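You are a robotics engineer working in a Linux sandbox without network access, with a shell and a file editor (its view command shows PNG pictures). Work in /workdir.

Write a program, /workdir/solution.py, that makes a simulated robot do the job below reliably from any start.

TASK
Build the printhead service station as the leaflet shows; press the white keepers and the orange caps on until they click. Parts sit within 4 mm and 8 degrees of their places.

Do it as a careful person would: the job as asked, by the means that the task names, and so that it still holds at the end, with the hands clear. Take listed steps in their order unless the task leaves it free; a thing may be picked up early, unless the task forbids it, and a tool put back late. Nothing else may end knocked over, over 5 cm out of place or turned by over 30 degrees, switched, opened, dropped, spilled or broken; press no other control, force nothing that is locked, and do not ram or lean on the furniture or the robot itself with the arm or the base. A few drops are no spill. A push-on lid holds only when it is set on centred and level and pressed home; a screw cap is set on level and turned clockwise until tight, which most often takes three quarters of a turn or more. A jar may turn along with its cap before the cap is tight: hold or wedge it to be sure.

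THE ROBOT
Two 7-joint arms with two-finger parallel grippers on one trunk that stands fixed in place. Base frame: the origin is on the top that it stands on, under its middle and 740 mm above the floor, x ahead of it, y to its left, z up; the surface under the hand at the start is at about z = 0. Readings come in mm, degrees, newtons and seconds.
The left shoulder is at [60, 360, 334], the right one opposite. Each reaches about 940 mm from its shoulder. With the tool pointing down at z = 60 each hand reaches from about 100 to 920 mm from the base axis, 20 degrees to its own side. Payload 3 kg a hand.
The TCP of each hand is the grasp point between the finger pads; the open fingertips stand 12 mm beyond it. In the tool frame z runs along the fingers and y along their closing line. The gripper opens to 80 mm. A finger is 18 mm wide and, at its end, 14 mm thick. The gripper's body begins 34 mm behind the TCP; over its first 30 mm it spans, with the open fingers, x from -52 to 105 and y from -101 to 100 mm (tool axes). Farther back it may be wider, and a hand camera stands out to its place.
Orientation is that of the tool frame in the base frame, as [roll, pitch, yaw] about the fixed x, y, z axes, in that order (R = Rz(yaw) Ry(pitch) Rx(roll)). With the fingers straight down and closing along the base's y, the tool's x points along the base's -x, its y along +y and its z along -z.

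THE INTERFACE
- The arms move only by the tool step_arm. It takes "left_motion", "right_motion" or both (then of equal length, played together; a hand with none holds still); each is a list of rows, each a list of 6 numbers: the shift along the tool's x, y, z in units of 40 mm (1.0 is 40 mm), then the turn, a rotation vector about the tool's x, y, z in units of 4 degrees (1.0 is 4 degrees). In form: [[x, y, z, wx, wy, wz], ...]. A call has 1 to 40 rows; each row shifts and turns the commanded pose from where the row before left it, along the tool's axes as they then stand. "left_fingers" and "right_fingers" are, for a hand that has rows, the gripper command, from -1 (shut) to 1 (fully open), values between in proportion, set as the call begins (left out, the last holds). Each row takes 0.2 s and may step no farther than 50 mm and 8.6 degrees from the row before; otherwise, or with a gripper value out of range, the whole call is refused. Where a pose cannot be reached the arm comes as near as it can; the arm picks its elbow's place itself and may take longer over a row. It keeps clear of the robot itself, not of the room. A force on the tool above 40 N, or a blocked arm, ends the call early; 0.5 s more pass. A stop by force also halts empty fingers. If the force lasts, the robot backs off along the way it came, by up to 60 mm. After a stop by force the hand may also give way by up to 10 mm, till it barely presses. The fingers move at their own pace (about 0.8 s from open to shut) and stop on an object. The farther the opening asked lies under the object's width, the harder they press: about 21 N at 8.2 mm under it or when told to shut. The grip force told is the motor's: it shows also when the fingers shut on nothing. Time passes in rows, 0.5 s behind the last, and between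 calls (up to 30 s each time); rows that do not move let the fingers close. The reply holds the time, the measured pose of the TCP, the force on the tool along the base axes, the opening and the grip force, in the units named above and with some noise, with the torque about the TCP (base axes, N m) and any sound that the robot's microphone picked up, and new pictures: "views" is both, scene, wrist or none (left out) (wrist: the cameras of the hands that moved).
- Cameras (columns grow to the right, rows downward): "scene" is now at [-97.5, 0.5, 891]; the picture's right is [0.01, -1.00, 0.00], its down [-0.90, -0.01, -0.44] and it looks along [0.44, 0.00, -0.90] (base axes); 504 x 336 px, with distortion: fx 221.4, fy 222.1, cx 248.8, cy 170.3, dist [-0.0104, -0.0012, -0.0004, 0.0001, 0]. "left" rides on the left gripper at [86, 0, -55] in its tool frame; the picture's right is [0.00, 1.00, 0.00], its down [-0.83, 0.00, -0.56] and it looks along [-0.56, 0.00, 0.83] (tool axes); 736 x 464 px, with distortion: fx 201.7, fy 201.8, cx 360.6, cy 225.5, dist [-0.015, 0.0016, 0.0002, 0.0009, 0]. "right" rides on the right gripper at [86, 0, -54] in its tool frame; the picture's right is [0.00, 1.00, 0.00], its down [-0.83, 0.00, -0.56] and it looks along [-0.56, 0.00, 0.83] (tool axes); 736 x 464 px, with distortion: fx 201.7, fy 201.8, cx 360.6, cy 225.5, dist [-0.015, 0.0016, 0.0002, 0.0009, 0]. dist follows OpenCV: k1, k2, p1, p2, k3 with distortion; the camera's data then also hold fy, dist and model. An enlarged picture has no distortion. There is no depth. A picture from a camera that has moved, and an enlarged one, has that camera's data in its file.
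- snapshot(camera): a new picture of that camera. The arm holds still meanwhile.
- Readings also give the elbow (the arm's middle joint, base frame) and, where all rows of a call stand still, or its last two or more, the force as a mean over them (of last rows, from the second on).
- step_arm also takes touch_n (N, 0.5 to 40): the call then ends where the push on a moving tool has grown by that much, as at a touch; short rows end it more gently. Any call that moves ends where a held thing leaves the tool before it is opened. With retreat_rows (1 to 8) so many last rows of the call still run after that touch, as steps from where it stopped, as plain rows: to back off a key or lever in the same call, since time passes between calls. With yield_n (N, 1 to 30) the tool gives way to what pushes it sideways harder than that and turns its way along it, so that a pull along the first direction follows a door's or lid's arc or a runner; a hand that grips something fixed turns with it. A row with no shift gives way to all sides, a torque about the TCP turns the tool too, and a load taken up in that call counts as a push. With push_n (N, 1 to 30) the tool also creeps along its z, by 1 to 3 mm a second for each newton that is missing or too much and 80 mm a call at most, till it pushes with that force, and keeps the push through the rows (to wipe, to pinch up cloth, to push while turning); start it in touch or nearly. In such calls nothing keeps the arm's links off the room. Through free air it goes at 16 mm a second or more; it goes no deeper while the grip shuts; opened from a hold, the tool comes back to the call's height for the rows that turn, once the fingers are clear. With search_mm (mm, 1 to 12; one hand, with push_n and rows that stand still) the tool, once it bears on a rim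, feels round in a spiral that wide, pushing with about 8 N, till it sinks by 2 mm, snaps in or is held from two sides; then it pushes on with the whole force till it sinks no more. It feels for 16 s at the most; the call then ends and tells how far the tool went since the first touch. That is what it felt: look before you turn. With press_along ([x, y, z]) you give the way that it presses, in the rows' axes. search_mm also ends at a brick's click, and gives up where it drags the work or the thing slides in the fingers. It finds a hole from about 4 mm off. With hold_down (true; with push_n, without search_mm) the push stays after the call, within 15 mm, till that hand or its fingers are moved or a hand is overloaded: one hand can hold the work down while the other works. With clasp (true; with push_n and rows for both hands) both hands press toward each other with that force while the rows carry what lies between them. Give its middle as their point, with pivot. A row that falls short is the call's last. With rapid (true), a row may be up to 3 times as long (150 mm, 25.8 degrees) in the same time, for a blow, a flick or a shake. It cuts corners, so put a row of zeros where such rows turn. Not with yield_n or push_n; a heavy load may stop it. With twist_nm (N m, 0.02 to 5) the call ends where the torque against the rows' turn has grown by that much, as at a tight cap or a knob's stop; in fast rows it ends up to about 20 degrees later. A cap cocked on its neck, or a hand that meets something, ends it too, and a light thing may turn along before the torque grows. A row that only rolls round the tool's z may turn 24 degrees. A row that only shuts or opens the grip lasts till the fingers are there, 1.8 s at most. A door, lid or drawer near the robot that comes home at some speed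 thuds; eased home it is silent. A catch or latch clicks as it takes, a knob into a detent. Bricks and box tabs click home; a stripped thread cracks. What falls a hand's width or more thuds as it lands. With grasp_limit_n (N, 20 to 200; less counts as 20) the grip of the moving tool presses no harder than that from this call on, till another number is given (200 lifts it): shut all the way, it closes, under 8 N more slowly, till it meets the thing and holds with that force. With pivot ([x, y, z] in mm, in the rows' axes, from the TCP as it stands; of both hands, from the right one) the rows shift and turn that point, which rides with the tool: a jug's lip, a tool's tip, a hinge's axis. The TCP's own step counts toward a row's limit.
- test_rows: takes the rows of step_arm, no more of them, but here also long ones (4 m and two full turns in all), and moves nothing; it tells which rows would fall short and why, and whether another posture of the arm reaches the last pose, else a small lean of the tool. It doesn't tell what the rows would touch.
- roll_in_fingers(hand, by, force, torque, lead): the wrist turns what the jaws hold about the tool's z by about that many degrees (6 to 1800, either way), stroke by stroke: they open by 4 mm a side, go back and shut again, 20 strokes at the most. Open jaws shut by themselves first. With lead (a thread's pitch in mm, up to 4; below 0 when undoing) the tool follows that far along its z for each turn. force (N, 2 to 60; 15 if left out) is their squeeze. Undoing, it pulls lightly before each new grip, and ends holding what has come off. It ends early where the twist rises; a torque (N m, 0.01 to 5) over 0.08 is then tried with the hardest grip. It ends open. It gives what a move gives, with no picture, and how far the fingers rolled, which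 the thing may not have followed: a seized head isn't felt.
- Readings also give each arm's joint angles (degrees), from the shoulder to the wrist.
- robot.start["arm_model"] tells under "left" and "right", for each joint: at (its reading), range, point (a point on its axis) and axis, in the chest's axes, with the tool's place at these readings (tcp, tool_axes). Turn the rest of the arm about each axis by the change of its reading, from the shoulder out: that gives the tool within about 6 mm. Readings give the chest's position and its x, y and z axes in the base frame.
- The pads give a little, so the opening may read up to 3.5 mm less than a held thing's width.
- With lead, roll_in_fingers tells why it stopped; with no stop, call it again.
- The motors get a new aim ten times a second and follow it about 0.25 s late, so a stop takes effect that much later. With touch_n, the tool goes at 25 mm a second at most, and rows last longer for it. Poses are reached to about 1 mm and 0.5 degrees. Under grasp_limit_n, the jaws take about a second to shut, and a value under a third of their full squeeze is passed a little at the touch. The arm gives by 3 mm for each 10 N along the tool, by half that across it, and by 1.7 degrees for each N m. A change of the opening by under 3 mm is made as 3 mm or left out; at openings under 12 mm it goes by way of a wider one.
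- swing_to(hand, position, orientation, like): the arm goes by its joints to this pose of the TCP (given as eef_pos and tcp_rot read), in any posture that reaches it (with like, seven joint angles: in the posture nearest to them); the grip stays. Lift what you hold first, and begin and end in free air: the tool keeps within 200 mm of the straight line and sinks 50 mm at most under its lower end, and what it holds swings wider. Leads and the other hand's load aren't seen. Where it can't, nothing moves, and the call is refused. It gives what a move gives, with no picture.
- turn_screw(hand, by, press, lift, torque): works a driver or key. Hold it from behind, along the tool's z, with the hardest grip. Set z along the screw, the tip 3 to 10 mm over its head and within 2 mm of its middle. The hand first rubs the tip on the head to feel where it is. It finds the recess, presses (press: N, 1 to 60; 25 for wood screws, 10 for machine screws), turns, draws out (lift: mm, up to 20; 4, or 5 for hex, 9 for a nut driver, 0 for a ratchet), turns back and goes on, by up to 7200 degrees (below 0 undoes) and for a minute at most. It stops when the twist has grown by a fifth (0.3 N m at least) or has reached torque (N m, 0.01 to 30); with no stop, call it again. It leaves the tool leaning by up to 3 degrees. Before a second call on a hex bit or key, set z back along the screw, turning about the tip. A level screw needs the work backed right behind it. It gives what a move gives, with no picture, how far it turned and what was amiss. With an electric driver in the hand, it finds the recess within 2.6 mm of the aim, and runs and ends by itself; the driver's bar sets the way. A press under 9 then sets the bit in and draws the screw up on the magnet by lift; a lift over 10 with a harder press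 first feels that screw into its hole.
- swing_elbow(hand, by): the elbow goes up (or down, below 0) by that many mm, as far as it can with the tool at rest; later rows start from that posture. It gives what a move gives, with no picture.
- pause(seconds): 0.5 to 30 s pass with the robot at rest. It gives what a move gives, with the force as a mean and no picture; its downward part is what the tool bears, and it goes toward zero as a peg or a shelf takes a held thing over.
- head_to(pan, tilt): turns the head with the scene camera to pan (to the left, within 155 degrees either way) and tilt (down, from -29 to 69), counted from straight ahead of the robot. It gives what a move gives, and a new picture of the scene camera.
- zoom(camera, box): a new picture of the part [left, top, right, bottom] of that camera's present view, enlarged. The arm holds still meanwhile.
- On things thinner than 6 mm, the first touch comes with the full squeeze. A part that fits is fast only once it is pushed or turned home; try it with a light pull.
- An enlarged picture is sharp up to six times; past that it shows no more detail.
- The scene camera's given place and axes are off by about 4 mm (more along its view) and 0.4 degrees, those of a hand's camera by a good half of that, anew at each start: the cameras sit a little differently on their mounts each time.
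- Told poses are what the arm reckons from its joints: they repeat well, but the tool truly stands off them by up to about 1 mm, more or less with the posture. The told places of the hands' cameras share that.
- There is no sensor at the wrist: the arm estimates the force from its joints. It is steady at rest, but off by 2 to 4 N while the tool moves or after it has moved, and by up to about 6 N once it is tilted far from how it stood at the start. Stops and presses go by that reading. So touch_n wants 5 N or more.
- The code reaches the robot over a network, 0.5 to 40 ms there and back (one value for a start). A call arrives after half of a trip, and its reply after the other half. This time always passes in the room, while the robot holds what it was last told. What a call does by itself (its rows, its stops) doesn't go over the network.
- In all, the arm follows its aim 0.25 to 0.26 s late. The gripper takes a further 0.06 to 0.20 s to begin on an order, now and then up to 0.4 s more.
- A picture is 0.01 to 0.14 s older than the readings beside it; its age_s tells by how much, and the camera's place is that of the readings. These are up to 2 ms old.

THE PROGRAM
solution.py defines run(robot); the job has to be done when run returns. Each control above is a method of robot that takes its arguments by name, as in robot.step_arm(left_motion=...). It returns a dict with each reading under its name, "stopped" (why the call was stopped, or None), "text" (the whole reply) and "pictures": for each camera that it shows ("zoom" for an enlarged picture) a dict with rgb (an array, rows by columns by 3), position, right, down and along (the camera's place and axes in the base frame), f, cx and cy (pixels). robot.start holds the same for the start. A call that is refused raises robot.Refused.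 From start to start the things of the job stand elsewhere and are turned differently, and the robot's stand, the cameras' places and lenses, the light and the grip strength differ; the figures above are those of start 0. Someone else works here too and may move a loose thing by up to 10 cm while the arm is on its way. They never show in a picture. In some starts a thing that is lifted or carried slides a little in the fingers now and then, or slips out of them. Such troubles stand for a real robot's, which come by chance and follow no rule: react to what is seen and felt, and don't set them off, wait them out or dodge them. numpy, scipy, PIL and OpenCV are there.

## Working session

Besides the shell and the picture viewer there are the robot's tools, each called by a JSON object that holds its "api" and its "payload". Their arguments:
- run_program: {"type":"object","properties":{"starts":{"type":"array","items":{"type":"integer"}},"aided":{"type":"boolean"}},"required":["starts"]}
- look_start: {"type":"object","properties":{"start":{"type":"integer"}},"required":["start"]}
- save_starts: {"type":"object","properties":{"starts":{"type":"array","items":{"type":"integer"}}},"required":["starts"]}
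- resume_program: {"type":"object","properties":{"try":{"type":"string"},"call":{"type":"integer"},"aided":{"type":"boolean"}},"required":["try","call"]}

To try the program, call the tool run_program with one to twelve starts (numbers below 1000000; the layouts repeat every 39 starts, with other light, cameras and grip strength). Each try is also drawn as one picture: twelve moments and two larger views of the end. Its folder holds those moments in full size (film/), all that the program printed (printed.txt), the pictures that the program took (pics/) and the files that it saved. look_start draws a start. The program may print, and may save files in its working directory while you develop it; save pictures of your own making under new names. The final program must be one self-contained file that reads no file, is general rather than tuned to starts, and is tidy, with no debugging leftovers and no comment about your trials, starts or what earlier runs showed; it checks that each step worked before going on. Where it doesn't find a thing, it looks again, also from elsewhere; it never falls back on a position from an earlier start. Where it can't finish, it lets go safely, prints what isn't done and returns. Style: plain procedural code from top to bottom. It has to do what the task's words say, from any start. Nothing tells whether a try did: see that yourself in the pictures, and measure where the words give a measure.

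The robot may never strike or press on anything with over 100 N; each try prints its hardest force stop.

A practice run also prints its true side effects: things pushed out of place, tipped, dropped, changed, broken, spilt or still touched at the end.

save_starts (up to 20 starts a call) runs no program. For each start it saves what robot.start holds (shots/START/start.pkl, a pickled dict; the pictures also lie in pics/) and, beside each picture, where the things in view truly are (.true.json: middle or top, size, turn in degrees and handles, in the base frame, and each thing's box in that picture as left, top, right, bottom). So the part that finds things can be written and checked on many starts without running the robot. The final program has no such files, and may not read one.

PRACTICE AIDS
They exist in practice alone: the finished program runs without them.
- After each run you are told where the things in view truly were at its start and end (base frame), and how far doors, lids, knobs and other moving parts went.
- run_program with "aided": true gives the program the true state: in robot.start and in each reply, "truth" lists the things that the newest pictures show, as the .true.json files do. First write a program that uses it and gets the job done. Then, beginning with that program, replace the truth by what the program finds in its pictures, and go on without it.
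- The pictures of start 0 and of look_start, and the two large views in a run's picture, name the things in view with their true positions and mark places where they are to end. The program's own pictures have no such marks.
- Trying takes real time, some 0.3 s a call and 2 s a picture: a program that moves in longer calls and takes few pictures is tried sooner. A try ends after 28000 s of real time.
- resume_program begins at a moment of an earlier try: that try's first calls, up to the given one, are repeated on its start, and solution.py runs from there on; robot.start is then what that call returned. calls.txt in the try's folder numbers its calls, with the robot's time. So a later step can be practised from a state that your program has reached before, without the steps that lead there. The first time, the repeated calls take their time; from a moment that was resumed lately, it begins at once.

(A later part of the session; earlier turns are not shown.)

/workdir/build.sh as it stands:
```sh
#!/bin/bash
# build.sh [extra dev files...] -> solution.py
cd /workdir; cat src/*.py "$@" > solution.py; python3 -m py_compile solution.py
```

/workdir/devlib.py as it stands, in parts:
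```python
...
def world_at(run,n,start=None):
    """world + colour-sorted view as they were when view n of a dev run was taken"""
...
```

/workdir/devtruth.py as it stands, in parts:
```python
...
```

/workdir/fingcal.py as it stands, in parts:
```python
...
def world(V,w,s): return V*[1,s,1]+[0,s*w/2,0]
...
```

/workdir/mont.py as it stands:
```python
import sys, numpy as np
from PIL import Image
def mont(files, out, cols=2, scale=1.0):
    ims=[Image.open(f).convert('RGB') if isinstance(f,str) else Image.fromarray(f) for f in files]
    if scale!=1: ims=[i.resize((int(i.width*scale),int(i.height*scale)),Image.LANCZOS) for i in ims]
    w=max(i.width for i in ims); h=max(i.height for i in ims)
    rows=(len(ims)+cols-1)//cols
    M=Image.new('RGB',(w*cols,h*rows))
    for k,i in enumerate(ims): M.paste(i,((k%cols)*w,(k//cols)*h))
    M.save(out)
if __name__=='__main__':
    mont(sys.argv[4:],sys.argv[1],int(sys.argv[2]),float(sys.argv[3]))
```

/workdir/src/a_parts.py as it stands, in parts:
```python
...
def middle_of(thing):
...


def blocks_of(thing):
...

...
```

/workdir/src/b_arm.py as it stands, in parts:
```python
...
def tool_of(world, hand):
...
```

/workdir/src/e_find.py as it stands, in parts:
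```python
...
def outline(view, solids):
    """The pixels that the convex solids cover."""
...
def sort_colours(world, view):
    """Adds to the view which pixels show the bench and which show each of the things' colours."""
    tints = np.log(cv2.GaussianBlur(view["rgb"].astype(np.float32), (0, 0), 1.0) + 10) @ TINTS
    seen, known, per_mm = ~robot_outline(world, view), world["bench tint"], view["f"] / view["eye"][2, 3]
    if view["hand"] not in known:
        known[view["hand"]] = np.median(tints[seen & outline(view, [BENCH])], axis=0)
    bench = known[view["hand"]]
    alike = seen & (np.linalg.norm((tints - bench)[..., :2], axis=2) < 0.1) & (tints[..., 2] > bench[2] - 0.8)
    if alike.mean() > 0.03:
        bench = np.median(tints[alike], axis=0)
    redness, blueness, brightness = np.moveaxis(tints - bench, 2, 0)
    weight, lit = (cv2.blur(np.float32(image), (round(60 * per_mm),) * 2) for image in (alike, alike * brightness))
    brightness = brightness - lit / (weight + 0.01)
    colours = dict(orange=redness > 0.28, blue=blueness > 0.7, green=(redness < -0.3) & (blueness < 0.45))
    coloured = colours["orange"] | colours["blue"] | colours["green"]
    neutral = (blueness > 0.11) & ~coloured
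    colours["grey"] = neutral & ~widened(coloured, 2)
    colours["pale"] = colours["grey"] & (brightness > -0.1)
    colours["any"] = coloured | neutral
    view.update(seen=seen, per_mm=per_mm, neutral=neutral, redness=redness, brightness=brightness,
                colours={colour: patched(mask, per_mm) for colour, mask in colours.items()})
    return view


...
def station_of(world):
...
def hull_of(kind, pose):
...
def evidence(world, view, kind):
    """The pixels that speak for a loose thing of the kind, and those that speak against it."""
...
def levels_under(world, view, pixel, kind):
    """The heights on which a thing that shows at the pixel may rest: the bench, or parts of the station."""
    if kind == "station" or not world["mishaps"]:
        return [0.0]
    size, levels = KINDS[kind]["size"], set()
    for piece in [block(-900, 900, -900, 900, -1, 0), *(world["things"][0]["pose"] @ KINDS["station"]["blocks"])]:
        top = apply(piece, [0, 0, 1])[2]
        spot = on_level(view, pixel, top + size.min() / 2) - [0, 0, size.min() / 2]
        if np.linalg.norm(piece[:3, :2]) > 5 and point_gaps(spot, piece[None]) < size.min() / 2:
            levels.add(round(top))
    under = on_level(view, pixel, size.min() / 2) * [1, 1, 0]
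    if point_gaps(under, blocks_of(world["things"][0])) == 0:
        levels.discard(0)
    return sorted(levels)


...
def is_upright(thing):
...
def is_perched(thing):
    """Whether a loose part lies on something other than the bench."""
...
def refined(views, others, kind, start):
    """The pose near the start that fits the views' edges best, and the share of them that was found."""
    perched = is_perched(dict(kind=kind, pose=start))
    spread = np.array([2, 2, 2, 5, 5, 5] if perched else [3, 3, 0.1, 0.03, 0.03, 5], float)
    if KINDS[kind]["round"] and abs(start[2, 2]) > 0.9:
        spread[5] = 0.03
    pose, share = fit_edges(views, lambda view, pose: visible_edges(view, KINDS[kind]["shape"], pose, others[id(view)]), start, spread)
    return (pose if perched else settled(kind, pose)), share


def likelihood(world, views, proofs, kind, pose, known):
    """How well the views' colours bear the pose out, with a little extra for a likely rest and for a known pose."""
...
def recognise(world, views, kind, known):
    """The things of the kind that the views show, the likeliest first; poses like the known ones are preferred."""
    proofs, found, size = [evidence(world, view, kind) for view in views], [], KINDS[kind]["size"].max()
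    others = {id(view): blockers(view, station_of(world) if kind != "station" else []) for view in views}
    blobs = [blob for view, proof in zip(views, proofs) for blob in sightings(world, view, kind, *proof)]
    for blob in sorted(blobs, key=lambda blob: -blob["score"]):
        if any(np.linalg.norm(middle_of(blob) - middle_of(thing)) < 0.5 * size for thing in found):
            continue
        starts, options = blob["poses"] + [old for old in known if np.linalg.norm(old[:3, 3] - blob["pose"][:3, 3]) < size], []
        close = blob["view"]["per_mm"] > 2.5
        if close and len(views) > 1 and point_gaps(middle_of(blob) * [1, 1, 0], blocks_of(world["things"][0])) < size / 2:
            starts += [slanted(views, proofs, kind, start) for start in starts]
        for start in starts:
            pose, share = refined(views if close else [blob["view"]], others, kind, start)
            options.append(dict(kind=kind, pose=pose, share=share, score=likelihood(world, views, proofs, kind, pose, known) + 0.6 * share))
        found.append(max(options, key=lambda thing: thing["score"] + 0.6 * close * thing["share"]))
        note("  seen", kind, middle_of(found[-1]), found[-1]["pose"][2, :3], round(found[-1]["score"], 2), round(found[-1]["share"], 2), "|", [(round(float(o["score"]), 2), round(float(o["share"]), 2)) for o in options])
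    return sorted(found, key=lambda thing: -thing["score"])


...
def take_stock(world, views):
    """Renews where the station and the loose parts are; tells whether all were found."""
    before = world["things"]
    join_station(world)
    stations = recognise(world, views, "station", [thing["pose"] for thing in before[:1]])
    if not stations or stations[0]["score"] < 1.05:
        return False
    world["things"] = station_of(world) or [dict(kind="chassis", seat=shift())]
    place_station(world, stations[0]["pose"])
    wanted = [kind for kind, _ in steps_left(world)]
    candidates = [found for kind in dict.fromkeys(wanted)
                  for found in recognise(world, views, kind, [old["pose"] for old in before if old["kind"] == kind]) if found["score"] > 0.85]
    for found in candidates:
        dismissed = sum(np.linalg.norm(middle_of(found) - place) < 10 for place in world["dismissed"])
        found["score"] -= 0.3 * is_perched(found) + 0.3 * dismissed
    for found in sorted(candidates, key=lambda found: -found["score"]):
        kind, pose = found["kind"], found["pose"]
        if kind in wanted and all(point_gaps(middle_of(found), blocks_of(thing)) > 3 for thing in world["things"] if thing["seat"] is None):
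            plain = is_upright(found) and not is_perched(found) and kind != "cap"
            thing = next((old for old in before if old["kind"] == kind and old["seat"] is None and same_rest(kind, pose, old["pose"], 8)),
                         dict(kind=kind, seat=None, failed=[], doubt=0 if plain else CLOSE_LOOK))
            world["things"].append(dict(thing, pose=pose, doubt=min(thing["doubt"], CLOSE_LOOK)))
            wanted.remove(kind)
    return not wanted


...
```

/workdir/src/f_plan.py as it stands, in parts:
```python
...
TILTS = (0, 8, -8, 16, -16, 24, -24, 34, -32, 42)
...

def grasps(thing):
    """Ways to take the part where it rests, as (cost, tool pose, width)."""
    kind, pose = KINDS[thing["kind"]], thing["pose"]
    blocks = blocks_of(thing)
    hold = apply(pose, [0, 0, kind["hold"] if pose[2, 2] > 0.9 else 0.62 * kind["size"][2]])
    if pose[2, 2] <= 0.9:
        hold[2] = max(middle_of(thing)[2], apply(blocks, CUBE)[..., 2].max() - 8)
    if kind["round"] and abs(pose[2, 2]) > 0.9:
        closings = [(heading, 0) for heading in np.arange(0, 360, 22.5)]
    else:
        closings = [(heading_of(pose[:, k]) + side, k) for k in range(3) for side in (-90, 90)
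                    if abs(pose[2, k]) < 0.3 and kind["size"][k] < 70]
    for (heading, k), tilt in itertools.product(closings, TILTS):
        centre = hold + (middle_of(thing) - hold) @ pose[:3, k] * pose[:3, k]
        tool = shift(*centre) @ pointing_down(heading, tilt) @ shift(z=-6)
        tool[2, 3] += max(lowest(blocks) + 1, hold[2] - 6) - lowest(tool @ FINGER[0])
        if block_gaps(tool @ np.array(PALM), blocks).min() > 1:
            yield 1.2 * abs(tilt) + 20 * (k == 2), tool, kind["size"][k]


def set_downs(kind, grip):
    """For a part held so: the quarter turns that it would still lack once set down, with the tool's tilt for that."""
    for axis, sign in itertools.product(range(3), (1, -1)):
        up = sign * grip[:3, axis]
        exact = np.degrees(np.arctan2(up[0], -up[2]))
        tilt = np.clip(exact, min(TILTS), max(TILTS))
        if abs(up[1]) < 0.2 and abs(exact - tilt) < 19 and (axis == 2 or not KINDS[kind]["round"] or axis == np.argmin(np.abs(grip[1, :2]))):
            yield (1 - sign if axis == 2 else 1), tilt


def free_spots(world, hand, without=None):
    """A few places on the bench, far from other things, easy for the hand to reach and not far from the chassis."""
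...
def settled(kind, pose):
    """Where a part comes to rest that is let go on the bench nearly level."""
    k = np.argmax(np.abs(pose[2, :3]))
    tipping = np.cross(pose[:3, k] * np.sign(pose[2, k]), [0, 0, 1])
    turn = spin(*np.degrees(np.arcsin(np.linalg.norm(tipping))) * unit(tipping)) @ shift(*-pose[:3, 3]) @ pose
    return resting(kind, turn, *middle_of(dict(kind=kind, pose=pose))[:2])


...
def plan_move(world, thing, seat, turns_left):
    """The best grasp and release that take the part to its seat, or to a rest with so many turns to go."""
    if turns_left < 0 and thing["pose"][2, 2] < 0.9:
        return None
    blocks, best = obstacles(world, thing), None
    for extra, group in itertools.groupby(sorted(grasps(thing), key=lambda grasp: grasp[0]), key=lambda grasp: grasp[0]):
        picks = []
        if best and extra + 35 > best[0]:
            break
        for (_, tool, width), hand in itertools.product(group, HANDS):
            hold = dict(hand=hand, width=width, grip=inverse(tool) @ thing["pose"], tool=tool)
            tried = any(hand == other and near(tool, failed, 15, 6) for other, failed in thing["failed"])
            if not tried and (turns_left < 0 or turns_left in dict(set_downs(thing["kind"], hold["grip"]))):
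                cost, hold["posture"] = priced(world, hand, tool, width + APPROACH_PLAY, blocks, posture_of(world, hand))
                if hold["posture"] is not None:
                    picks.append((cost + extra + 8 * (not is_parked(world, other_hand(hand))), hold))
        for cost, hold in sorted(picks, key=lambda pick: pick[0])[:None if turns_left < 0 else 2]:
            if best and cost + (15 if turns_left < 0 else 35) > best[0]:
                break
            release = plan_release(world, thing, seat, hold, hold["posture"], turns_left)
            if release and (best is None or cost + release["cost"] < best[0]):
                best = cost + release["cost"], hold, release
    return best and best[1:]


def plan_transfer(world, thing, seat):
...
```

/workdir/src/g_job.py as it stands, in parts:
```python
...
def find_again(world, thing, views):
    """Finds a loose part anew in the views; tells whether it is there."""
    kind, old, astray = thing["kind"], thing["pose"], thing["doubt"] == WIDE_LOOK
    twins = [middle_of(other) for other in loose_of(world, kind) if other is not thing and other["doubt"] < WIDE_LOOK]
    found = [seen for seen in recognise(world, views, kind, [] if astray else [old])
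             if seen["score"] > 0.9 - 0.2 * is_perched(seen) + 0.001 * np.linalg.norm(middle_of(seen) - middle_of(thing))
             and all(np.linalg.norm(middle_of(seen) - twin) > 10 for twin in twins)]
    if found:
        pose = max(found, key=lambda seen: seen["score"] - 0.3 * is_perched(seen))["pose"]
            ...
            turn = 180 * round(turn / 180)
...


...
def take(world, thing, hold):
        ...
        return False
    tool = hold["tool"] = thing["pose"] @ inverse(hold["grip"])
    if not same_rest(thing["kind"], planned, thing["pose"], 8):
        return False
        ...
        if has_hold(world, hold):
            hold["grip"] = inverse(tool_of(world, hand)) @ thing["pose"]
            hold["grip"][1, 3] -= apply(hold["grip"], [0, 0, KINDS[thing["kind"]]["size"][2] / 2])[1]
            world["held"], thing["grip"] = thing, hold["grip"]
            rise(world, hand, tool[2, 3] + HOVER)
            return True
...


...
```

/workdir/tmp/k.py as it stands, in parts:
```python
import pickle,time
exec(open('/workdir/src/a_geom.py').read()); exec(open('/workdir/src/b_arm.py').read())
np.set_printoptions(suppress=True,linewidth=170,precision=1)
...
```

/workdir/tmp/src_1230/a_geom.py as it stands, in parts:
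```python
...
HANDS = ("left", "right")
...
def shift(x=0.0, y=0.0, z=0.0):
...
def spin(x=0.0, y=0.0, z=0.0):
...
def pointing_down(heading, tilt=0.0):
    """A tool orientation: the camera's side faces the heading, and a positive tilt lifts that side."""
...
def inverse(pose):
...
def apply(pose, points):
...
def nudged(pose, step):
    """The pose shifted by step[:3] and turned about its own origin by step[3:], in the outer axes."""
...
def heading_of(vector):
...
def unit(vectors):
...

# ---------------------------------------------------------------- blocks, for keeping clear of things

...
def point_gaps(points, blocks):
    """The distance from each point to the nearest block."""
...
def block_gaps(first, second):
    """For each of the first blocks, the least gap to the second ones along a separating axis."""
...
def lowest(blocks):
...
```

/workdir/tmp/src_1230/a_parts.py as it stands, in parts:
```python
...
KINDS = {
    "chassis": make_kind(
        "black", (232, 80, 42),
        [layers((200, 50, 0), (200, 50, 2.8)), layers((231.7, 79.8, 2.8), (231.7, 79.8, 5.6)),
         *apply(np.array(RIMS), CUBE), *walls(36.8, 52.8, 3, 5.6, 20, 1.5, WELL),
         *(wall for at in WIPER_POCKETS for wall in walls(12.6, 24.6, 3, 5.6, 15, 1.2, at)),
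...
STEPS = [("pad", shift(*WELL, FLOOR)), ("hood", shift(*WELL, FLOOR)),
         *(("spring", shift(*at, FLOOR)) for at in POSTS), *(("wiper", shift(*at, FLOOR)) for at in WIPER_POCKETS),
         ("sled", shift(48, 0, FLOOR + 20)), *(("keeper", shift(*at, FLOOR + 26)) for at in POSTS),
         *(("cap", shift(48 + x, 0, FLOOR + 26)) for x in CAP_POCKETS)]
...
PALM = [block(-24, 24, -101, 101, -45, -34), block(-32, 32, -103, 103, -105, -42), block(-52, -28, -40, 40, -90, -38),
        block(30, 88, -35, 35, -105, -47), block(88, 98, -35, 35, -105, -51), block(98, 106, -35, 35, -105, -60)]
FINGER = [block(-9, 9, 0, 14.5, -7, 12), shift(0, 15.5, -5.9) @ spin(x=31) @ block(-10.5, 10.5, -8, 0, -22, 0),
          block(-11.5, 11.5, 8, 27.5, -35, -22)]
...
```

View /workdir/tmp/a.png

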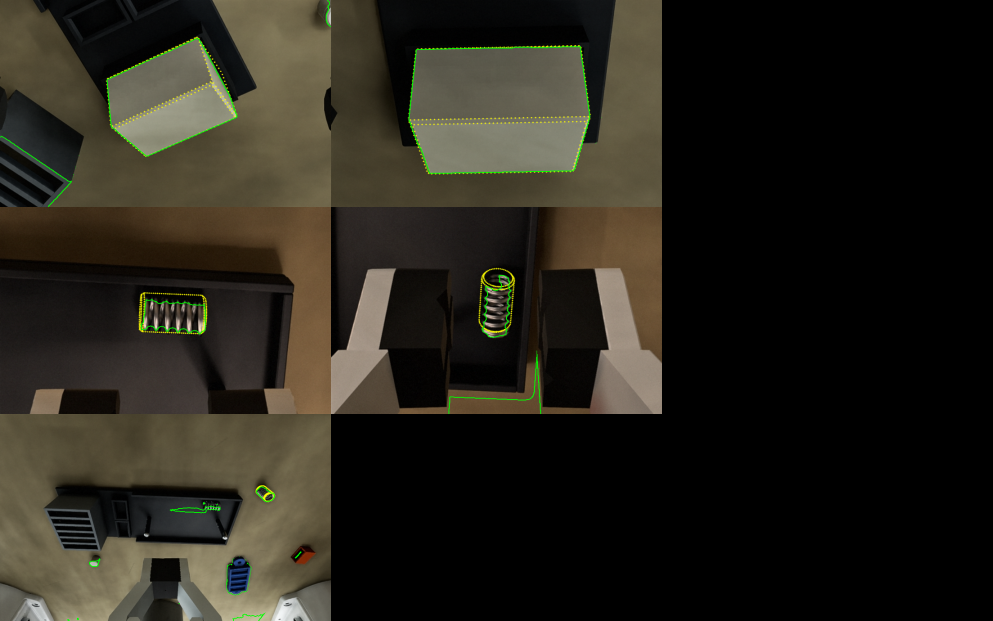

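```bash
cd /workdir; python3 - <<'EOF'
def sub(path, old, new, count=1):
    s=open(path).read(); assert s.count(old)>=1, (path, old[:60]); open(path,'w').write(s.replace(old,new,count))
e='src/e_find.py'
sub(e,'''    alike = seen & (np.linalg.norm((tints - bench)[..., :2], axis=2) < 0.1) & (tints[..., 2] > bench[2] - 0.8)
''','''    alike = seen & (np.linalg.norm((tints - bench)[..., :2], axis=2) < 0.1) & (tints[..., 2] > bench[2] - 0.8)
    for thing in station_of(world):
        alike &= ~outline(view, hull_of(thing["kind"], thing["pose"]))
''')
sub(e,'''    return (pose if perched else settled(kind, pose)), share
''','''    if KINDS[kind]["round"] and abs(pose[2, 2]) < 0.99:
        pose = pose @ spin(z=heading_of(pose[2]))
    return (pose if perched else settled(kind, pose)), share
''')
sub(e,'''            options.append(dict(kind=kind, pose=pose, share=share, score=likelihood(world, views, proofs, kind, pose, known) + 0.6 * share))
        found.append(max(options, key=lambda thing: thing["score"] + 0.6 * close * thing["share"]))
''','''            score = likelihood(world, views, proofs, kind, pose, known) + 0.6 * share + 0.6 * close * (share - 0.65)
            options.append(dict(kind=kind, pose=pose, share=share, score=score))
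        found.append(max(options, key=lambda thing: thing["score"]))
''')
sub(e,'''if found["score"] > 0.85]''','''if found["score"] > 0.85 - 0.15 * is_perched(found)]''')
sub(e,'''"|", [(round(float(o["score"]), 2), round(float(o["share"]), 2)) for o in options])''','''"|", [(round(float(o["score"]), 2), round(float(o["share"]), 2)) for o in sorted(options, key=lambda o: -o["score"])[1:6]])''')
g='src/g_job.py'
sub(g,'0.9 - 0.2 * is_perched(seen) + 0.001','0.9 - 0.2 * (astray and is_perched(seen)) + 0.001')
sub(g,'''    tool = hold["tool"] = thing["pose"] @ inverse(hold["grip"])
''','''    tool = hold["tool"] = thing["pose"] @ inverse(planned) @ hold["tool"]
''')
sub(g,'''            hold["grip"] = inverse(tool_of(world, hand)) @ thing["pose"]
            hold["grip"][1, 3] -= apply(hold["grip"], [0, 0, KINDS[thing["kind"]]["size"][2] / 2])[1]
            world["held"], thing["grip"] = thing, hold["grip"]
''','''            world["held"] = thing
            thing["grip"] = hold["grip"] = gripped(thing, tool_of(world, hand))
''')
f='src/f_plan.py'
s=open(f).read()
a=s.index('def grasps('); b=s.index('def set_downs(')
s=s[:a]+'''def grasps(thing):
    """Ways to take the part where it rests, as (cost, tool pose, width)."""
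    kind, pose = KINDS[thing["kind"]], thing["pose"]
    heights = apply(pose, kind["shape"]["points"])[:, 2]
    hold = apply(pose, [0, 0, kind["hold"] if is_upright(thing) else 0.62 * kind["size"][2]])
    if not is_upright(thing):
        hold[2] = max(middle_of(thing)[2], heights.max() - 8)
    if kind["round"] and abs(pose[2, 2]) > 0.99:
        closings = [(heading, 0) for heading in np.arange(0, 360, 22.5)]
    else:
        closings = [(heading_of(pose[:, k]) + side, k) for k in range(3) for side in (-90, 90)
                    if abs(pose[2, k]) < 0.5 and kind["size"][k] < 70]
    dodges = itertools.product((0, -5, 5), (0, 3)) if is_perched(thing) else [(0, 0)]
    for (heading, k), tilt, (aside, up) in itertools.product(closings, TILTS, dodges):
        centre = hold + (middle_of(thing) - hold) @ pose[:3, k] * pose[:3, k]
        tool = shift(*centre) @ pointing_down(heading, tilt) @ shift(aside, 0, -6)
        tool[2, 3] += max(heights.min() + 1, hold[2] - 6) + up - lowest(tool @ FINGER[0])
        if block_gaps(tool @ np.array(PALM), blocks_of(thing)).min() > 1:
            yield 1.2 * abs(tilt) + 20 * (k == 2) + 4 * abs(aside) + 10 * up + round(10 * abs(pose[2, k])) * 10, tool, kind["size"][k]


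def gripped(thing, tool):
    """The part's pose in the tool's frame once the fingers have squared and centred it."""
    kind = KINDS[thing["kind"]]
    grip = inverse(tool) @ thing["pose"] @ shift(z=kind["size"][2] / 2)
    k = np.argmax(np.abs(grip[1, :3]))
    closing = grip[:3, :3] @ (grip[1, :3] * ([1, 1, 0] if kind["round"] and k < 2 else np.eye(3)[k]))
    return nudged(grip, np.r_[0, -grip[1, 3], 0, turn_onto(closing, [0, 1, 0])]) @ shift(z=-kind["size"][2] / 2)


'''+s[b:]
s=s.replace('grip=inverse(tool) @ thing["pose"], tool=tool)','grip=gripped(thing, tool), tool=tool)')
s=s.replace('''    tipping = np.cross(pose[:3, k] * np.sign(pose[2, k]), [0, 0, 1])
    turn = spin(*np.degrees(np.arcsin(np.linalg.norm(tipping))) * unit(tipping)) @ shift(*-pose[:3, 3]) @ pose
''','''    turn = spin(*turn_onto(pose[:3, k] * np.sign(pose[2, k]), [0, 0, 1])) @ shift(*-pose[:3, 3]) @ pose
''')
open(f,'w').write(s)
sub('src/a_geom.py','''# ---------------------------------------------------------------- blocks, for''','''def turn_onto(vector, target):
    """The least turn that carries a vector onto a unit vector less than a right angle away."""
    axis = np.cross(unit(vector), target)
    return np.degrees(np.arcsin(np.linalg.norm(axis))) * unit(axis)


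# ---------------------------------------------------------------- blocks, for''')
EOF
cat > tmp/t2.py <<'EOF'
exec(open('/workdir/devlib.py').read())
def note(*a): pass
def test(run,ns,kind,seat):
    V=[]
    for n in ns: w,v=world_at(run,n); w['mishaps']=1; V.append(sort_colours(w,v))
    f=recognise(w,V,kind,[])[0]
    w['things']=[t for t in w['things'] if not(t['kind']==kind and t['seat'] is None)]
    t=dict(kind=kind,pose=f['pose'],seat=None,failed=[],doubt=0); w['things'].append(t)
    for h in HANDS: w['now'][h+'_joint angles']=v['posture'][h]
    t0=time.time(); p=plan_transfer(w,t,seat); print(kind,middle_of(t),f['score'],'%.0fs'%(time.time()-t0),p and (p[0]['hand'],p[0]['width'],p[0]['tool'][:3,2:].T,p[0]['grip'][:3],p[1]['turns left']))
test('runs/019_start15',[23,24],'pad',STEPS[0][1]); test('runs/019_start15',[73,75],'spring',STEPS[3][1])
EOF
python3 tmp/t2.py; python3 tmp/dbg.py 019_start15 40 spring 019_start15 74 spring | cut -c1-200
```

```text
pad [289.77  99.66  25.73] 1.3378809654553738 1s ('right', np.float64(52.0), array([[ -0.01,  -0.28,  -0.96],
       [290.02, 104.86,  41.46]]), array([[-0.99,  0.  , -0.15,  2.81],
       [-0.  ,  1.  ,  0.  , -0.  ],
       [ 0.15,  0.  , -0.99, 30.4 ]]), -1)
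spring [309.36 -70.87  10.24] 1.3308267910903777 7s ('left', np.float64(20.0), array([[  0.  ,   0.  ,  -1.  ],
       [309.36, -70.88,  19.59]]), array([[-0.  ,  1.  ,  0.  , -0.  ],
       [ 0.  , -0.  , -1.  , 10.  ],
       [-1.  , -0.  , -0.  ,  9.35]]), 1)
  seen spring [ 326.26 -134.3    10.  ] [ 0. -0.  1.] 1.34 0.74 | [(1.33, 0.76), (1.31, 0.75), (1.27, 0.75)]
  seen spring [304.82 -49.03  12.04] [ 1. -0. -0.] 0.83 0.14 | [(0.82, 0.14), (0.8, 0.11), (0.79, 0.1), (0.73, 0.23), (0.73, 0.21)]
  1s truth [('sled spring', None, {'centre': [325.0, -135.0, 10.0], 'yaw': 82.0, 'tilt': 0, 'foot_top_z': [0.0, 20.0]}), ('sled spring', None, {'centre': [309.0, -71.0, 12.0], 'yaw': 176.0, 'tilt': 90
  seen spring [309.46 -76.71   6.  ] [ 1. -0. -0.] 1.44 0.78 | [(1.43, 0.78), (1.4, 0.74), (1.4, 0.76), (1.4, 0.72), (1.37, 0.69)]
  0s truth [('sled spring', None, {'centre': [287.0, 11.0, 16.0], 'yaw': 57.0, 'tilt': 0, 'foot_top_z': [6.0, 26.0]}), ('sled spring', None, {'centre': [309.0, -71.0, 12.0], 'yaw': 176.0, 'tilt': 90, 
```

```bash
cd /workdir; python3 - <<'EOF'
def sub(path, old, new, count=1):
    s=open(path).read(); assert s.count(old)>=1, (path, old[:60]); open(path,'w').write(s.replace(old,new,count))
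sub('src/e_find.py','if point_gaps(under, blocks_of(world["things"][0])) == 0:','if point_gaps(under, blocks_of(world["things"][0])) < 0.1:')
exec(open('/workdir/devlib.py').read())
w,v=world_at('runs/019_start15',40); w['mishaps']=1; sort_colours(w,v); m,ag=evidence(w,v,'spring')
print(v['per_mm'], v['hand'], w['bench tint'])
for x in range(380,490,12): print(x, v['rgb'][212,x], v['brightness'][212,x].round(2), m[212,x], end=' | ')
print(); print(v['rgb'][120,420], v['brightness'][120,420], v['rgb'][300,420])
EOF
```

```text
1.920524419776893 right {'right': array([ 0.09, -0.33,  4.48], dtype=float32), 'left': array([ 0.23, -0.48,  4.68], dtype=float32)}
380 [45 49 51] -0.1 True | 392 [45 47 51] -0.1 True | 404 [49 51 54] -0.04 True | 416 [51 55 56] -0.03 True | 428 [53 56 58] -0.02 True | 440 [52 55 57] -0.03 True | 452 [31 35 35] -0.28 True | 464 [37 40 41] -0.18 True | 476 [19 22 22] -0.41 True | 488 [122 126 129] 0.34 True | 
[95 86 62] 0.056583516 [138 128  97]
```

```bash
cd /workdir; python3 - <<'EOF'
def sub(path, old, new, count=1):
    s=open(path).read(); assert s.count(old)>=1, (path, old[:60]); open(path,'w').write(s.replace(old,new,count))
sub('src/e_find.py','''    weight, lit = (cv2.blur(np.float32(image), (round(60 * per_mm),) * 2) for image in (alike, alike * brightness))
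    brightness = brightness - lit / (weight + 0.01)
''','''    weight, lit = (sum(part * cv2.blur(np.float32(image), (round(mm * per_mm),) * 2) for mm, part in ((60, 1), (130, 0.05)))
                   for image in (alike, alike * brightness))
    brightness = brightness - lit / (weight + 0.001)
''')
EOF
python3 tmp/dbg.py 019_start15 40 spring 019_start15 74 spring 019_start15 73,75 spring| cut -c1-150
cat > tmp/plan.py <<'EOF'

ALL=('pad','hood','spring','wiper','sled','keeper','cap')
PLAN={17:{'station':('pad','hood','spring','wiper')},19:{'station':('wiper','sled','keeper','cap')},20:{'station':('keeper','cap'),'moved':('pad','wiper'),'chassis':('hood','sled')},
22:{'bench':('spring','wiper','sled','keeper','cap')},2:{'bench':('hood','keeper'),'station':('cap','sled')},3:{},4:{},11:{}}
EOF
cat >> devtail.py <<'EOF'
_survey=survey; _ns=[0]
def survey(world):
    _ns[0]+=1
    if _ns[0]>7: note('TOO MANY SURVEYS'); return False
    return _survey(world)
EOF
./build.sh devtail.py tmp/plan.py tmp/inject.py; (for i in $(seq 1 60); do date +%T; free -m | sed -n 2p; uptime; sleep 60; done > tmp/load.txt 2>&1 &)
```

```text
  seen spring [ 326.26 -134.3    10.  ] [ 0. -0.  1.] 1.34 0.74 | [(1.33, 0.76), (1.31, 0.75), (1.27, 0.75)]
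  seen spring [307.42 -72.41  10.82] [ 1.  0. -0.] 1.27 0.6 | [(1.25, 0.58), (1.24, 0.69), (1.12, 0.71)]
  1s truth [('sled spring', None, {'centre': [325.0, -135.0, 10.0], 'yaw': 82.0, 'tilt': 0, 'foot_top_z': [0.0, 20.0]}), ('sled spring', None, {'centr
  seen spring [309.04 -72.03  11.63] [ 1.  0. -0.] 1.41 0.74 | [(1.4, 0.73), (1.34, 0.7), (1.24, 0.72)]
  0s truth [('sled spring', None, {'centre': [287.0, 11.0, 16.0], 'yaw': 57.0, 'tilt': 0, 'foot_top_z': [6.0, 26.0]}), ('sled spring', None, {'centre'
  seen spring [309.44 -70.99  10.75] [ 0.98 -0.   -0.2 ] 1.36 0.59 | [(1.33, 0.55), (1.29, 0.53), (1.14, 0.48)]
  seen spring [318.99 -95.03  23.96] [-0.05 -0.02  1.  ] 0.73 0.22 | [(0.59, 0.26), (0.53, 0.25), (0.51, 0.26), (0.38, 0.06), (0.37, 0.19)]
  6s truth [('sled spring', None, {'centre': [287.0, 11.0, 16.0], 'yaw': 57.0, 'tilt': 0, 'foot_top_z': [6.0, 26.0]}), ('sled spring', None, {'centre'
```

{"api": "run_program", "payload": {"starts": [17,19,20,22,2,3,4,11], "aided": true}}

```text
start 17: the program ran to its end; ended at 1101 s after 636 calls; force stops 0; side effects: none; picture: runs/020_start17/film.png
truly, at the start (base frame, mm): station chassis middle [239.0, 182.0, 21.0], turned 175.0 degrees; waste ink pad middle [415.0, 68.0, 14.0], turned 149.0 degrees; spittoon hood middle [228.0, 320.0, 17.0], turned 75.0 degrees; nozzle wiper middle [448.0, 235.0, 16.0], turned 148.0 degrees; nozzle wiper middle [253.0, 265.0, 16.0], turned -79.0 degrees; sled spring middle [466.0, 307.0, 10.0], turned -95.0 degrees; cap sled middle [223.0, -149.0, 6.0], turned 3.0 degrees; nozzle cap middle [414.0, -117.0, 7.0], turned 117.0 degrees; nozzle cap middle [329.0, -88.0, 7.0], turned -66.0 degrees; nozzle cap middle [258.0, -279.0, 7.0], turned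 -14.0 degrees; nozzle cap middle [248.0, 15.0, 7.0], turned 49.0 degrees; leaflet middle [599.0, 76.0, 133.0], turned -90.0 degrees; pack of surface wipes middle [601.0, 495.0, 27.0], turned -83.0 degrees
truly, at the end (base frame, mm): station chassis middle [239.0, 181.0, 21.0], turned 176.0 degrees; waste ink pad middle [324.0, 176.0, 20.0], turned 176.0 degrees; spittoon hood middle [325.0, 175.0, 23.0], turned 176.0 degrees; nozzle wiper middle [274.0, 163.0, 22.0], turned 176.0 degrees; nozzle wiper middle [276.0, 195.0, 22.0], turned -4.0 degrees; sled spring middle [143.0, 188.0, 16.0], turned 113.0 degrees; cap sled middle [191.0, 184.0, 32.0], turned -4.0 degrees; post keeper middle [143.0, 188.0, 39.0], turned 172.0 degrees; nozzle cap middle [181.0, 185.0, 41.0], turned 176.0 degrees; nozzle cap middle [200.0, 183.0, 41.0], turned 176.0 degrees; nozzle cap middle [219.0, 182.0, 41.0], turned -4.0 degrees; nozzle cap middle [162.0, 186.0, 41.0], turned -5.0 degrees; pack of surface wipes middle [601.0, 495.0, 27.0], turned -83.0 degrees; sticky notes middle [601.0, -765.0, 5.0], turned -102.0 degrees

start 19: the program ran to its end; ended at 827 s after 481 calls; force stops 0; side effects: none; picture: runs/020_start19/film.png
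truly, at the start (base frame, mm): station chassis middle [235.0, 109.0, 21.0], turned -88.0 degrees; waste ink pad middle [107.0, -47.0, 14.0], turned 23.0 degrees; spittoon hood middle [246.0, 294.0, 17.0], turned 67.0 degrees; nozzle wiper middle [331.0, 320.0, 16.0], turned 1.0 degrees; nozzle wiper middle [391.0, 312.0, 16.0], turned 85.0 degrees; sled spring middle [426.0, 195.0, 10.0], turned 86.0 degrees; sled spring middle [290.0, 399.0, 10.0], turned 6.0 degrees; cap sled middle [329.0, 47.0, 6.0], turned -87.0 degrees; post keeper middle [384.0, 45.0, 7.0], turned 10.0 degrees; post keeper middle [390.0, -164.0, 7.0], turned -130.0 degrees; nozzle cap middle [411.0, -6.0, 7.0], turned 22.0 degrees; nozzle cap middle [423.0, -280.0, 7.0], turned 150.0 degrees; nozzle cap middle [139.0, 167.0, 7.0], turned 21.0 degrees; nozzle cap middle [293.0, -87.0, 7.0], turned -4.0 degrees; leaflet middle [560.0, 75.0, 133.0], turned -90.0 degrees; pack of surface wipes middle [551.0, 495.0, 27.0], turned -83.0 degrees
truly, at the end (base frame, mm): station chassis middle [237.0, 110.0, 21.0], turned -86.0 degrees; spittoon hood middle [231.0, 195.0, 23.0], turned 94.0 degrees; nozzle wiper middle [219.0, 144.0, 22.0], turned -86.0 degrees; nozzle wiper middle [250.0, 147.0, 22.0], turned 94.0 degrees; sled spring middle [236.0, 109.0, 16.0], turned 90.0 degrees; sled spring middle [245.0, 14.0, 16.0], turned -13.0 degrees; cap sled middle [240.0, 62.0, 32.0], turned -86.0 degrees; post keeper middle [244.0, 14.0, 39.0], turned 36.0 degrees; post keeper middle [237.0, 110.0, 39.0], turned -74.0 degrees; nozzle cap middle [241.0, 53.0, 41.0], turned -86.0 degrees; nozzle cap middle [238.0, 91.0, 41.0], turned 94.0 degrees; nozzle cap middle [242.0, 34.0, 41.0], turned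 94.0 degrees; nozzle cap middle [240.0, 72.0, 41.0], turned -86.0 degrees; pack of surface wipes middle [551.0, 495.0, 27.0], turned -83.0 degrees; sticky notes middle [551.0, -765.0, 5.0], turned -102.0 degrees

start 20: the program crashed; ended at 117 s after 64 calls; force stops 0; side effects: ss hood is still touched; picture: runs/020_start20/film.png
truly, at the start (base frame, mm): station chassis middle [199.0, -67.0, 21.0], turned -42.0 degrees; waste ink pad middle [272.0, 215.0, 14.0], turned 179.0 degrees; spittoon hood middle [441.0, 133.0, 17.0], turned 12.0 degrees; nozzle wiper middle [485.0, 324.0, 16.0], turned -143.0 degrees; nozzle wiper middle [238.0, 121.0, 16.0], turned -25.0 degrees; sled spring middle [356.0, -41.0, 10.0], turned 52.0 degrees; cap sled middle [404.0, -199.0, 6.0], turned -134.0 degrees; post keeper middle [307.0, -297.0, 7.0], turned 179.0 degrees; post keeper middle [430.0, -314.0, 7.0], turned 19.0 degrees; nozzle cap middle [453.0, -52.0, 7.0], turned -76.0 degrees; nozzle cap middle [247.0, -289.0, 7.0], turned -66.0 degrees; nozzle cap middle [303.0, -222.0, 7.0], turned 53.0 degrees; nozzle cap middle [202.0, -344.0, 7.0], turned 80.0 degrees; leaflet middle [601.0, -16.0, 133.0], turned -90.0 degrees; pack of surface wipes middle [601.0, 395.0, 27.0], turned -83.0 degrees
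truly, at the end (base frame, mm): station chassis middle [199.0, -66.0, 21.0], turned -42.0 degrees; waste ink pad middle [135.0, -9.0, 20.0], turned 138.0 degrees; spittoon hood middle [157.0, -27.0, 87.0], turned 126.0 degrees; nozzle wiper middle [485.0, 324.0, 16.0], turned -143.0 degrees; nozzle wiper middle [238.0, 121.0, 16.0], turned -25.0 degrees; sled spring middle [197.0, 80.0, 10.0], turned 121.0 degrees; sled spring middle [356.0, -41.0, 10.0], turned 52.0 degrees; cap sled middle [404.0, -199.0, 6.0], turned -134.0 degrees; post keeper middle [307.0, -297.0, 7.0], turned 179.0 degrees; post keeper middle [430.0, -314.0, 7.0], turned 19.0 degrees; nozzle cap middle [453.0, -52.0, 7.0], turned -76.0 degrees; nozzle cap middle [202.0, -344.0, 7.0], turned 80.0 degrees; pack of surface wipes middle [601.0, 395.0, 27.0], turned -83.0 degrees; leaflet middle [603.0, -16.0, 133.0], turned -90.0 degrees
Traceback (most recent call last):
  File "solution.py", line 1754, in run
    _run(robot); note('END')
    ~~~~^^^^^^^
  File "solution.py", line 1718, in run
    work_on(world, kind, seat)
    ~~~~~~~^^^^^^^^^^^^^^^^^^^
  File "solution.py", line 1686, in work_on
    if move_part(world, thing, seat):
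       ~~~~~~~~~^^^^^^^^^^^^^^^^^^^^
  File "solution.py", line 1802, in move_part
    return _move(world,thing,seat)
  File "solution.py", line 1671, in move_part
    deliver(world, thing, seat, *plan)
    ~~~~~~~^^^^^^^^^^^^^^^^^^^^^^^^^^^
  File "solution.py", line 1791, in deliver
    return _deliver(world,thing,seat,hold,release)
  File "solution.py", line 1638, in deliver
    put_back(world, thing, hold)
    ~~~~~~~~^^^^^^^^^^^^^^^^^^^^
  File "solution.py", line 1611, in put_back
    for turns_left in (None, 0, 1, 0, 1, 2)[is_perched(dict(thing, pose=hold["tool"] @ hold["grip"])):]:
                      ~~~~~~~~~~~~~~~~~~~~~^^^^^^^^^^^^^^^^^^^^^^^^^^^^^^^^^^^^^^^^^^^^^^^^^^^^^^^^^^^^
TypeError: slice indices must be integers or None or have an __index__ method

start 22: the program ran to its end; ended at 922 s after 560 calls; force stops 1, the hardest at 40 N; side effects: none; picture: runs/020_start22/film.png
truly, at the start (base frame, mm): station chassis middle [272.0, -164.0, 21.0], turned 114.0 degrees; waste ink pad middle [217.0, 296.0, 14.0], turned -24.0 degrees; spittoon hood middle [147.0, 23.0, 17.0], turned 169.0 degrees; nozzle wiper middle [409.0, -88.0, 16.0], turned 146.0 degrees; nozzle wiper middle [228.0, 66.0, 16.0], turned -83.0 degrees; sled spring middle [265.0, 112.0, 10.0], turned 82.0 degrees; sled spring middle [254.0, 241.0, 10.0], turned 21.0 degrees; cap sled middle [395.0, 1.0, 6.0], turned -1.0 degrees; post keeper middle [293.0, -432.0, 7.0], turned -116.0 degrees; post keeper middle [460.0, -371.0, 7.0], turned -4.0 degrees; nozzle cap middle [278.0, -340.0, 7.0], turned -31.0 degrees; nozzle cap middle [360.0, -337.0, 7.0], turned -121.0 degrees; nozzle cap middle [463.0, -233.0, 7.0], turned 17.0 degrees; leaflet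 middle [610.0, -125.0, 133.0], turned -90.0 degrees; pack of surface wipes middle [601.0, 295.0, 27.0], turned -83.0 degrees
truly, at the end (base frame, mm): station chassis middle [272.0, -165.0, 21.0], turned 113.0 degrees; waste ink pad middle [306.0, -243.0, 20.0], turned 114.0 degrees; spittoon hood middle [306.0, -244.0, 23.0], turned -67.0 degrees; nozzle wiper middle [301.0, -191.0, 22.0], turned 113.0 degrees; nozzle wiper middle [272.0, -204.0, 22.0], turned -67.0 degrees; sled spring middle [235.0, -76.0, 16.0], turned 56.0 degrees; cap sled middle [253.0, -121.0, 32.0], turned -67.0 degrees; post keeper middle [234.0, -76.0, 39.0], turned -110.0 degrees; post keeper middle [272.0, -165.0, 39.0], turned 131.0 degrees; nozzle cap middle [265.0, -147.0, 41.0], turned 113.0 degrees; nozzle cap middle [250.0, -112.0, 41.0], turned -67.0 degrees; nozzle cap middle [257.0, -129.0, 41.0], turned -67.0 degrees; mug middle [601.0, 685.0, 48.0], turned -125.0 degrees; pack of surface wipes middle [601.0, 295.0, 27.0], turned -83.0 degrees
Not done: these parts are not in place: cap

start 2: the program ran to its end; ended at 1047 s after 598 calls; force stops 0; side effects: none; picture: runs/020_start2/film.png
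truly, at the start (base frame, mm): station chassis middle [277.0, 36.0, 21.0], turned -87.0 degrees; waste ink pad middle [136.0, -51.0, 14.0], turned -76.0 degrees; spittoon hood middle [340.0, 291.0, 17.0], turned -38.0 degrees; nozzle wiper middle [19.0, 215.0, 16.0], turned -58.0 degrees; nozzle wiper middle [395.0, 50.0, 16.0], turned -126.0 degrees; cap sled middle [374.0, -45.0, 6.0], turned 100.0 degrees; post keeper middle [61.0, -197.0, 7.0], turned 34.0 degrees; post keeper middle [384.0, 103.0, 7.0], turned -49.0 degrees; nozzle cap middle [223.0, -286.0, 7.0], turned 50.0 degrees; nozzle cap middle [267.0, -328.0, 7.0], turned 82.0 degrees; nozzle cap middle [206.0, -222.0, 7.0], turned -130.0 degrees; nozzle cap middle [170.0, 37.0, 7.0], turned -89.0 degrees; leaflet middle [553.0, 48.0, 133.0], turned -91.0 degrees; pack of surface wipes middle [551.0, 445.0, 27.0], turned -83.0 degrees
truly, at the end (base frame, mm): station chassis middle [276.0, 38.0, 21.0], turned -87.0 degrees; waste ink pad middle [271.0, 123.0, 20.0], turned -87.0 degrees; spittoon hood middle [271.0, 124.0, 23.0], turned -87.0 degrees; nozzle wiper middle [290.0, 74.0, 22.0], turned -86.0 degrees; nozzle wiper middle [258.0, 72.0, 22.0], turned -87.0 degrees; cap sled middle [279.0, -10.0, 32.0], turned 93.0 degrees; post keeper middle [282.0, -58.0, 39.0], turned -114.0 degrees; post keeper middle [276.0, 38.0, 39.0], turned -52.0 degrees; nozzle cap middle [278.0, 18.0, 41.0], turned -87.0 degrees; nozzle cap middle [279.0, -1.0, 41.0], turned -87.0 degrees; nozzle cap middle [280.0, -20.0, 41.0], turned -87.0 degrees; nozzle cap middle [281.0, -39.0, 41.0], turned -87.0 degrees; pack of surface wipes middle [551.0, 445.0, 27.0], turned -83.0 degrees

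start 3: the program ran to its end; ended at 342 s after 243 calls; force stops 0; side effects: none; picture: runs/020_start3/film.png
truly, at the start (base frame, mm): station chassis middle [241.0, -59.0, 21.0], turned 178.0 degrees; waste ink pad middle [373.0, 62.0, 14.0], turned -83.0 degrees; spittoon hood middle [298.0, 254.0, 17.0], turned 160.0 degrees; nozzle wiper middle [414.0, 383.0, 16.0], turned -75.0 degrees; nozzle wiper middle [341.0, 165.0, 16.0], turned -85.0 degrees; sled spring middle [451.0, 163.0, 10.0], turned 82.0 degrees; sled spring middle [272.0, 119.0, 10.0], turned 127.0 degrees; cap sled middle [153.0, -202.0, 6.0], turned 152.0 degrees; post keeper middle [232.0, 57.0, 7.0], turned 75.0 degrees; post keeper middle [193.0, -130.0, 7.0], turned -155.0 degrees; nozzle cap middle [255.0, -193.0, 7.0], turned -133.0 degrees; nozzle cap middle [216.0, 113.0, 7.0], turned -8.0 degrees; nozzle cap middle [282.0, -376.0, 7.0], turned -56.0 degrees; nozzle cap middle [461.0, -43.0, 7.0], turned -34.0 degrees; leaflet middle [610.0, 25.0, 133.0], turned -90.0 degrees; pack of surface wipes middle [601.0, 445.0, 27.0], turned -83.0 degrees
truly, at the end (base frame, mm): station chassis middle [245.0, -59.0, 21.0], turned 177.0 degrees; waste ink pad middle [331.0, -63.0, 20.0], turned -3.0 degrees; spittoon hood middle [332.0, -63.0, 23.0], turned 177.0 degrees; nozzle wiper middle [281.0, -77.0, 22.0], turned 177.0 degrees; nozzle wiper middle [282.0, -45.0, 22.0], turned -2.0 degrees; sled spring middle [151.0, -55.0, 16.0], turned -101.0 degrees; sled spring middle [246.0, -59.0, 16.0], turned 170.0 degrees; cap sled middle [153.0, -202.0, 6.0], turned 152.0 degrees; post keeper middle [232.0, 57.0, 7.0], turned 75.0 degrees; post keeper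 middle [193.0, -130.0, 7.0], turned -155.0 degrees; nozzle cap middle [255.0, -193.0, 7.0], turned -133.0 degrees; nozzle cap middle [216.0, 113.0, 7.0], turned -8.0 degrees; nozzle cap middle [282.0, -376.0, 7.0], turned -56.0 degrees; nozzle cap middle [461.0, -43.0, 7.0], turned -34.0 degrees; pack of surface wipes middle [601.0, 445.0, 27.0], turned -83.0 degrees
Not done: these parts are not in place: sled, keeper, keeper, cap, cap, cap, cap

start 4: the program ran to its end; ended at 630 s after 393 calls; force stops 0; side effects: none; picture: runs/020_start4/film.png
truly, at the start (base frame, mm): station chassis middle [306.0, 180.0, 21.0], turned 90.0 degrees; waste ink pad middle [454.0, 203.0, 14.0], turned 34.0 degrees; spittoon hood middle [267.0, 406.0, 17.0], turned -47.0 degrees; nozzle wiper middle [166.0, 54.0, 16.0], turned 146.0 degrees; nozzle wiper middle [364.0, 395.0, 16.0], turned 111.0 degrees; sled spring middle [247.0, 10.0, 10.0], turned -26.0 degrees; sled spring middle [454.0, 56.0, 10.0], turned -21.0 degrees; cap sled middle [292.0, -91.0, 6.0], turned 99.0 degrees; post keeper middle [454.0, -108.0, 7.0], turned -151.0 degrees; post keeper middle [222.0, -112.0, 7.0], turned 139.0 degrees; nozzle cap middle [351.0, -255.0, 7.0], turned 22.0 degrees; nozzle cap middle [358.0, -164.0, 7.0], turned 170.0 degrees; nozzle cap middle [271.0, -202.0, 7.0], turned 14.0 degrees; nozzle cap middle [426.0, -280.0, 7.0], turned -151.0 degrees; pack of surface wipes middle [601.0, 495.0, 27.0], turned -83.0 degrees; leaflet middle [608.0, 62.0, 133.0], turned -91.0 degrees
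truly, at the end (base frame, mm): station chassis middle [303.0, 177.0, 21.0], turned 91.0 degrees; waste ink pad middle [304.0, 92.0, 20.0], turned 91.0 degrees; spittoon hood middle [304.0, 91.0, 23.0], turned -89.0 degrees; nozzle wiper middle [288.0, 142.0, 22.0], turned 91.0 degrees; nozzle wiper middle [319.0, 142.0, 22.0], turned 91.0 degrees; sled spring middle [303.0, 273.0, 16.0], turned 46.0 degrees; cap sled middle [303.0, 225.0, 32.0], turned 91.0 degrees; post keeper middle [303.0, 177.0, 39.0], turned -127.0 degrees; post keeper middle [302.0, 273.0, 39.0], turned -175.0 degrees; nozzle cap middle [303.0, 197.0, 41.0], turned -89.0 degrees; nozzle cap middle [303.0, 254.0, 41.0], turned -89.0 degrees; nozzle cap middle [303.0, 216.0, 41.0], turned 91.0 degrees; nozzle cap middle [303.0, 235.0, 41.0], turned 91.0 degrees; pack of surface wipes middle [601.0, 495.0, 27.0], turned -83.0 degrees; sticky notes middle [601.0, -765.0, 5.0], turned -102.0 degrees

start 11: the program ran to its end; ended at 647 s after 401 calls; force stops 1, the hardest at 40 N; side effects: none; picture: runs/020_start11/film.png
truly, at the start (base frame, mm): station chassis middle [251.0, 110.0, 21.0], turned 152.0 degrees; waste ink pad middle [208.0, 290.0, 14.0], turned -13.0 degrees; spittoon hood middle [445.0, 441.0, 17.0], turned 11.0 degrees; nozzle wiper middle [320.0, 325.0, 16.0], turned 177.0 degrees; nozzle wiper middle [455.0, 116.0, 16.0], turned -46.0 degrees; sled spring middle [261.0, -115.0, 10.0], turned 32.0 degrees; sled spring middle [474.0, 204.0, 10.0], turned 134.0 degrees; cap sled middle [357.0, -103.0, 6.0], turned -178.0 degrees; post keeper middle [490.0, -93.0, 7.0], turned 97.0 degrees; post keeper middle [326.0, -250.0, 7.0], turned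 -150.0 degrees; nozzle cap middle [170.0, -47.0, 7.0], turned 28.0 degrees; nozzle cap middle [371.0, -297.0, 7.0], turned 160.0 degrees; nozzle cap middle [186.0, -134.0, 7.0], turned -108.0 degrees; nozzle cap middle [446.0, 10.0, 7.0], turned 6.0 degrees; leaflet middle [610.0, 75.0, 133.0], turned -90.0 degrees; pack of surface wipes middle [601.0, 495.0, 27.0], turned -83.0 degrees
truly, at the end (base frame, mm): station chassis middle [255.0, 108.0, 21.0], turned 152.0 degrees; waste ink pad middle [331.0, 68.0, 20.0], turned -28.0 degrees; spittoon hood middle [330.0, 67.0, 23.0], turned -28.0 degrees; nozzle wiper middle [294.0, 105.0, 22.0], turned 152.0 degrees; nozzle wiper middle [279.0, 77.0, 22.0], turned -28.0 degrees; sled spring middle [171.0, 152.0, 16.0], turned 107.0 degrees; cap sled middle [213.0, 130.0, 32.0], turned 152.0 degrees; post keeper middle [170.0, 153.0, 39.0], turned 92.0 degrees; post keeper middle [255.0, 108.0, 39.0], turned -155.0 degrees; nozzle cap middle [188.0, 143.0, 41.0], turned -28.0 degrees; nozzle cap middle [238.0, 117.0, 41.0], turned -28.0 degrees; nozzle cap middle [221.0, 126.0, 41.0], turned -27.0 degrees; nozzle cap middle [204.0, 135.0, 41.0], turned -28.0 degrees; pack of surface wipes middle [601.0, 495.0, 27.0], turned -83.0 degrees; sticky notes middle [601.0, -765.0, 5.0], turned -102.0 degrees
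```

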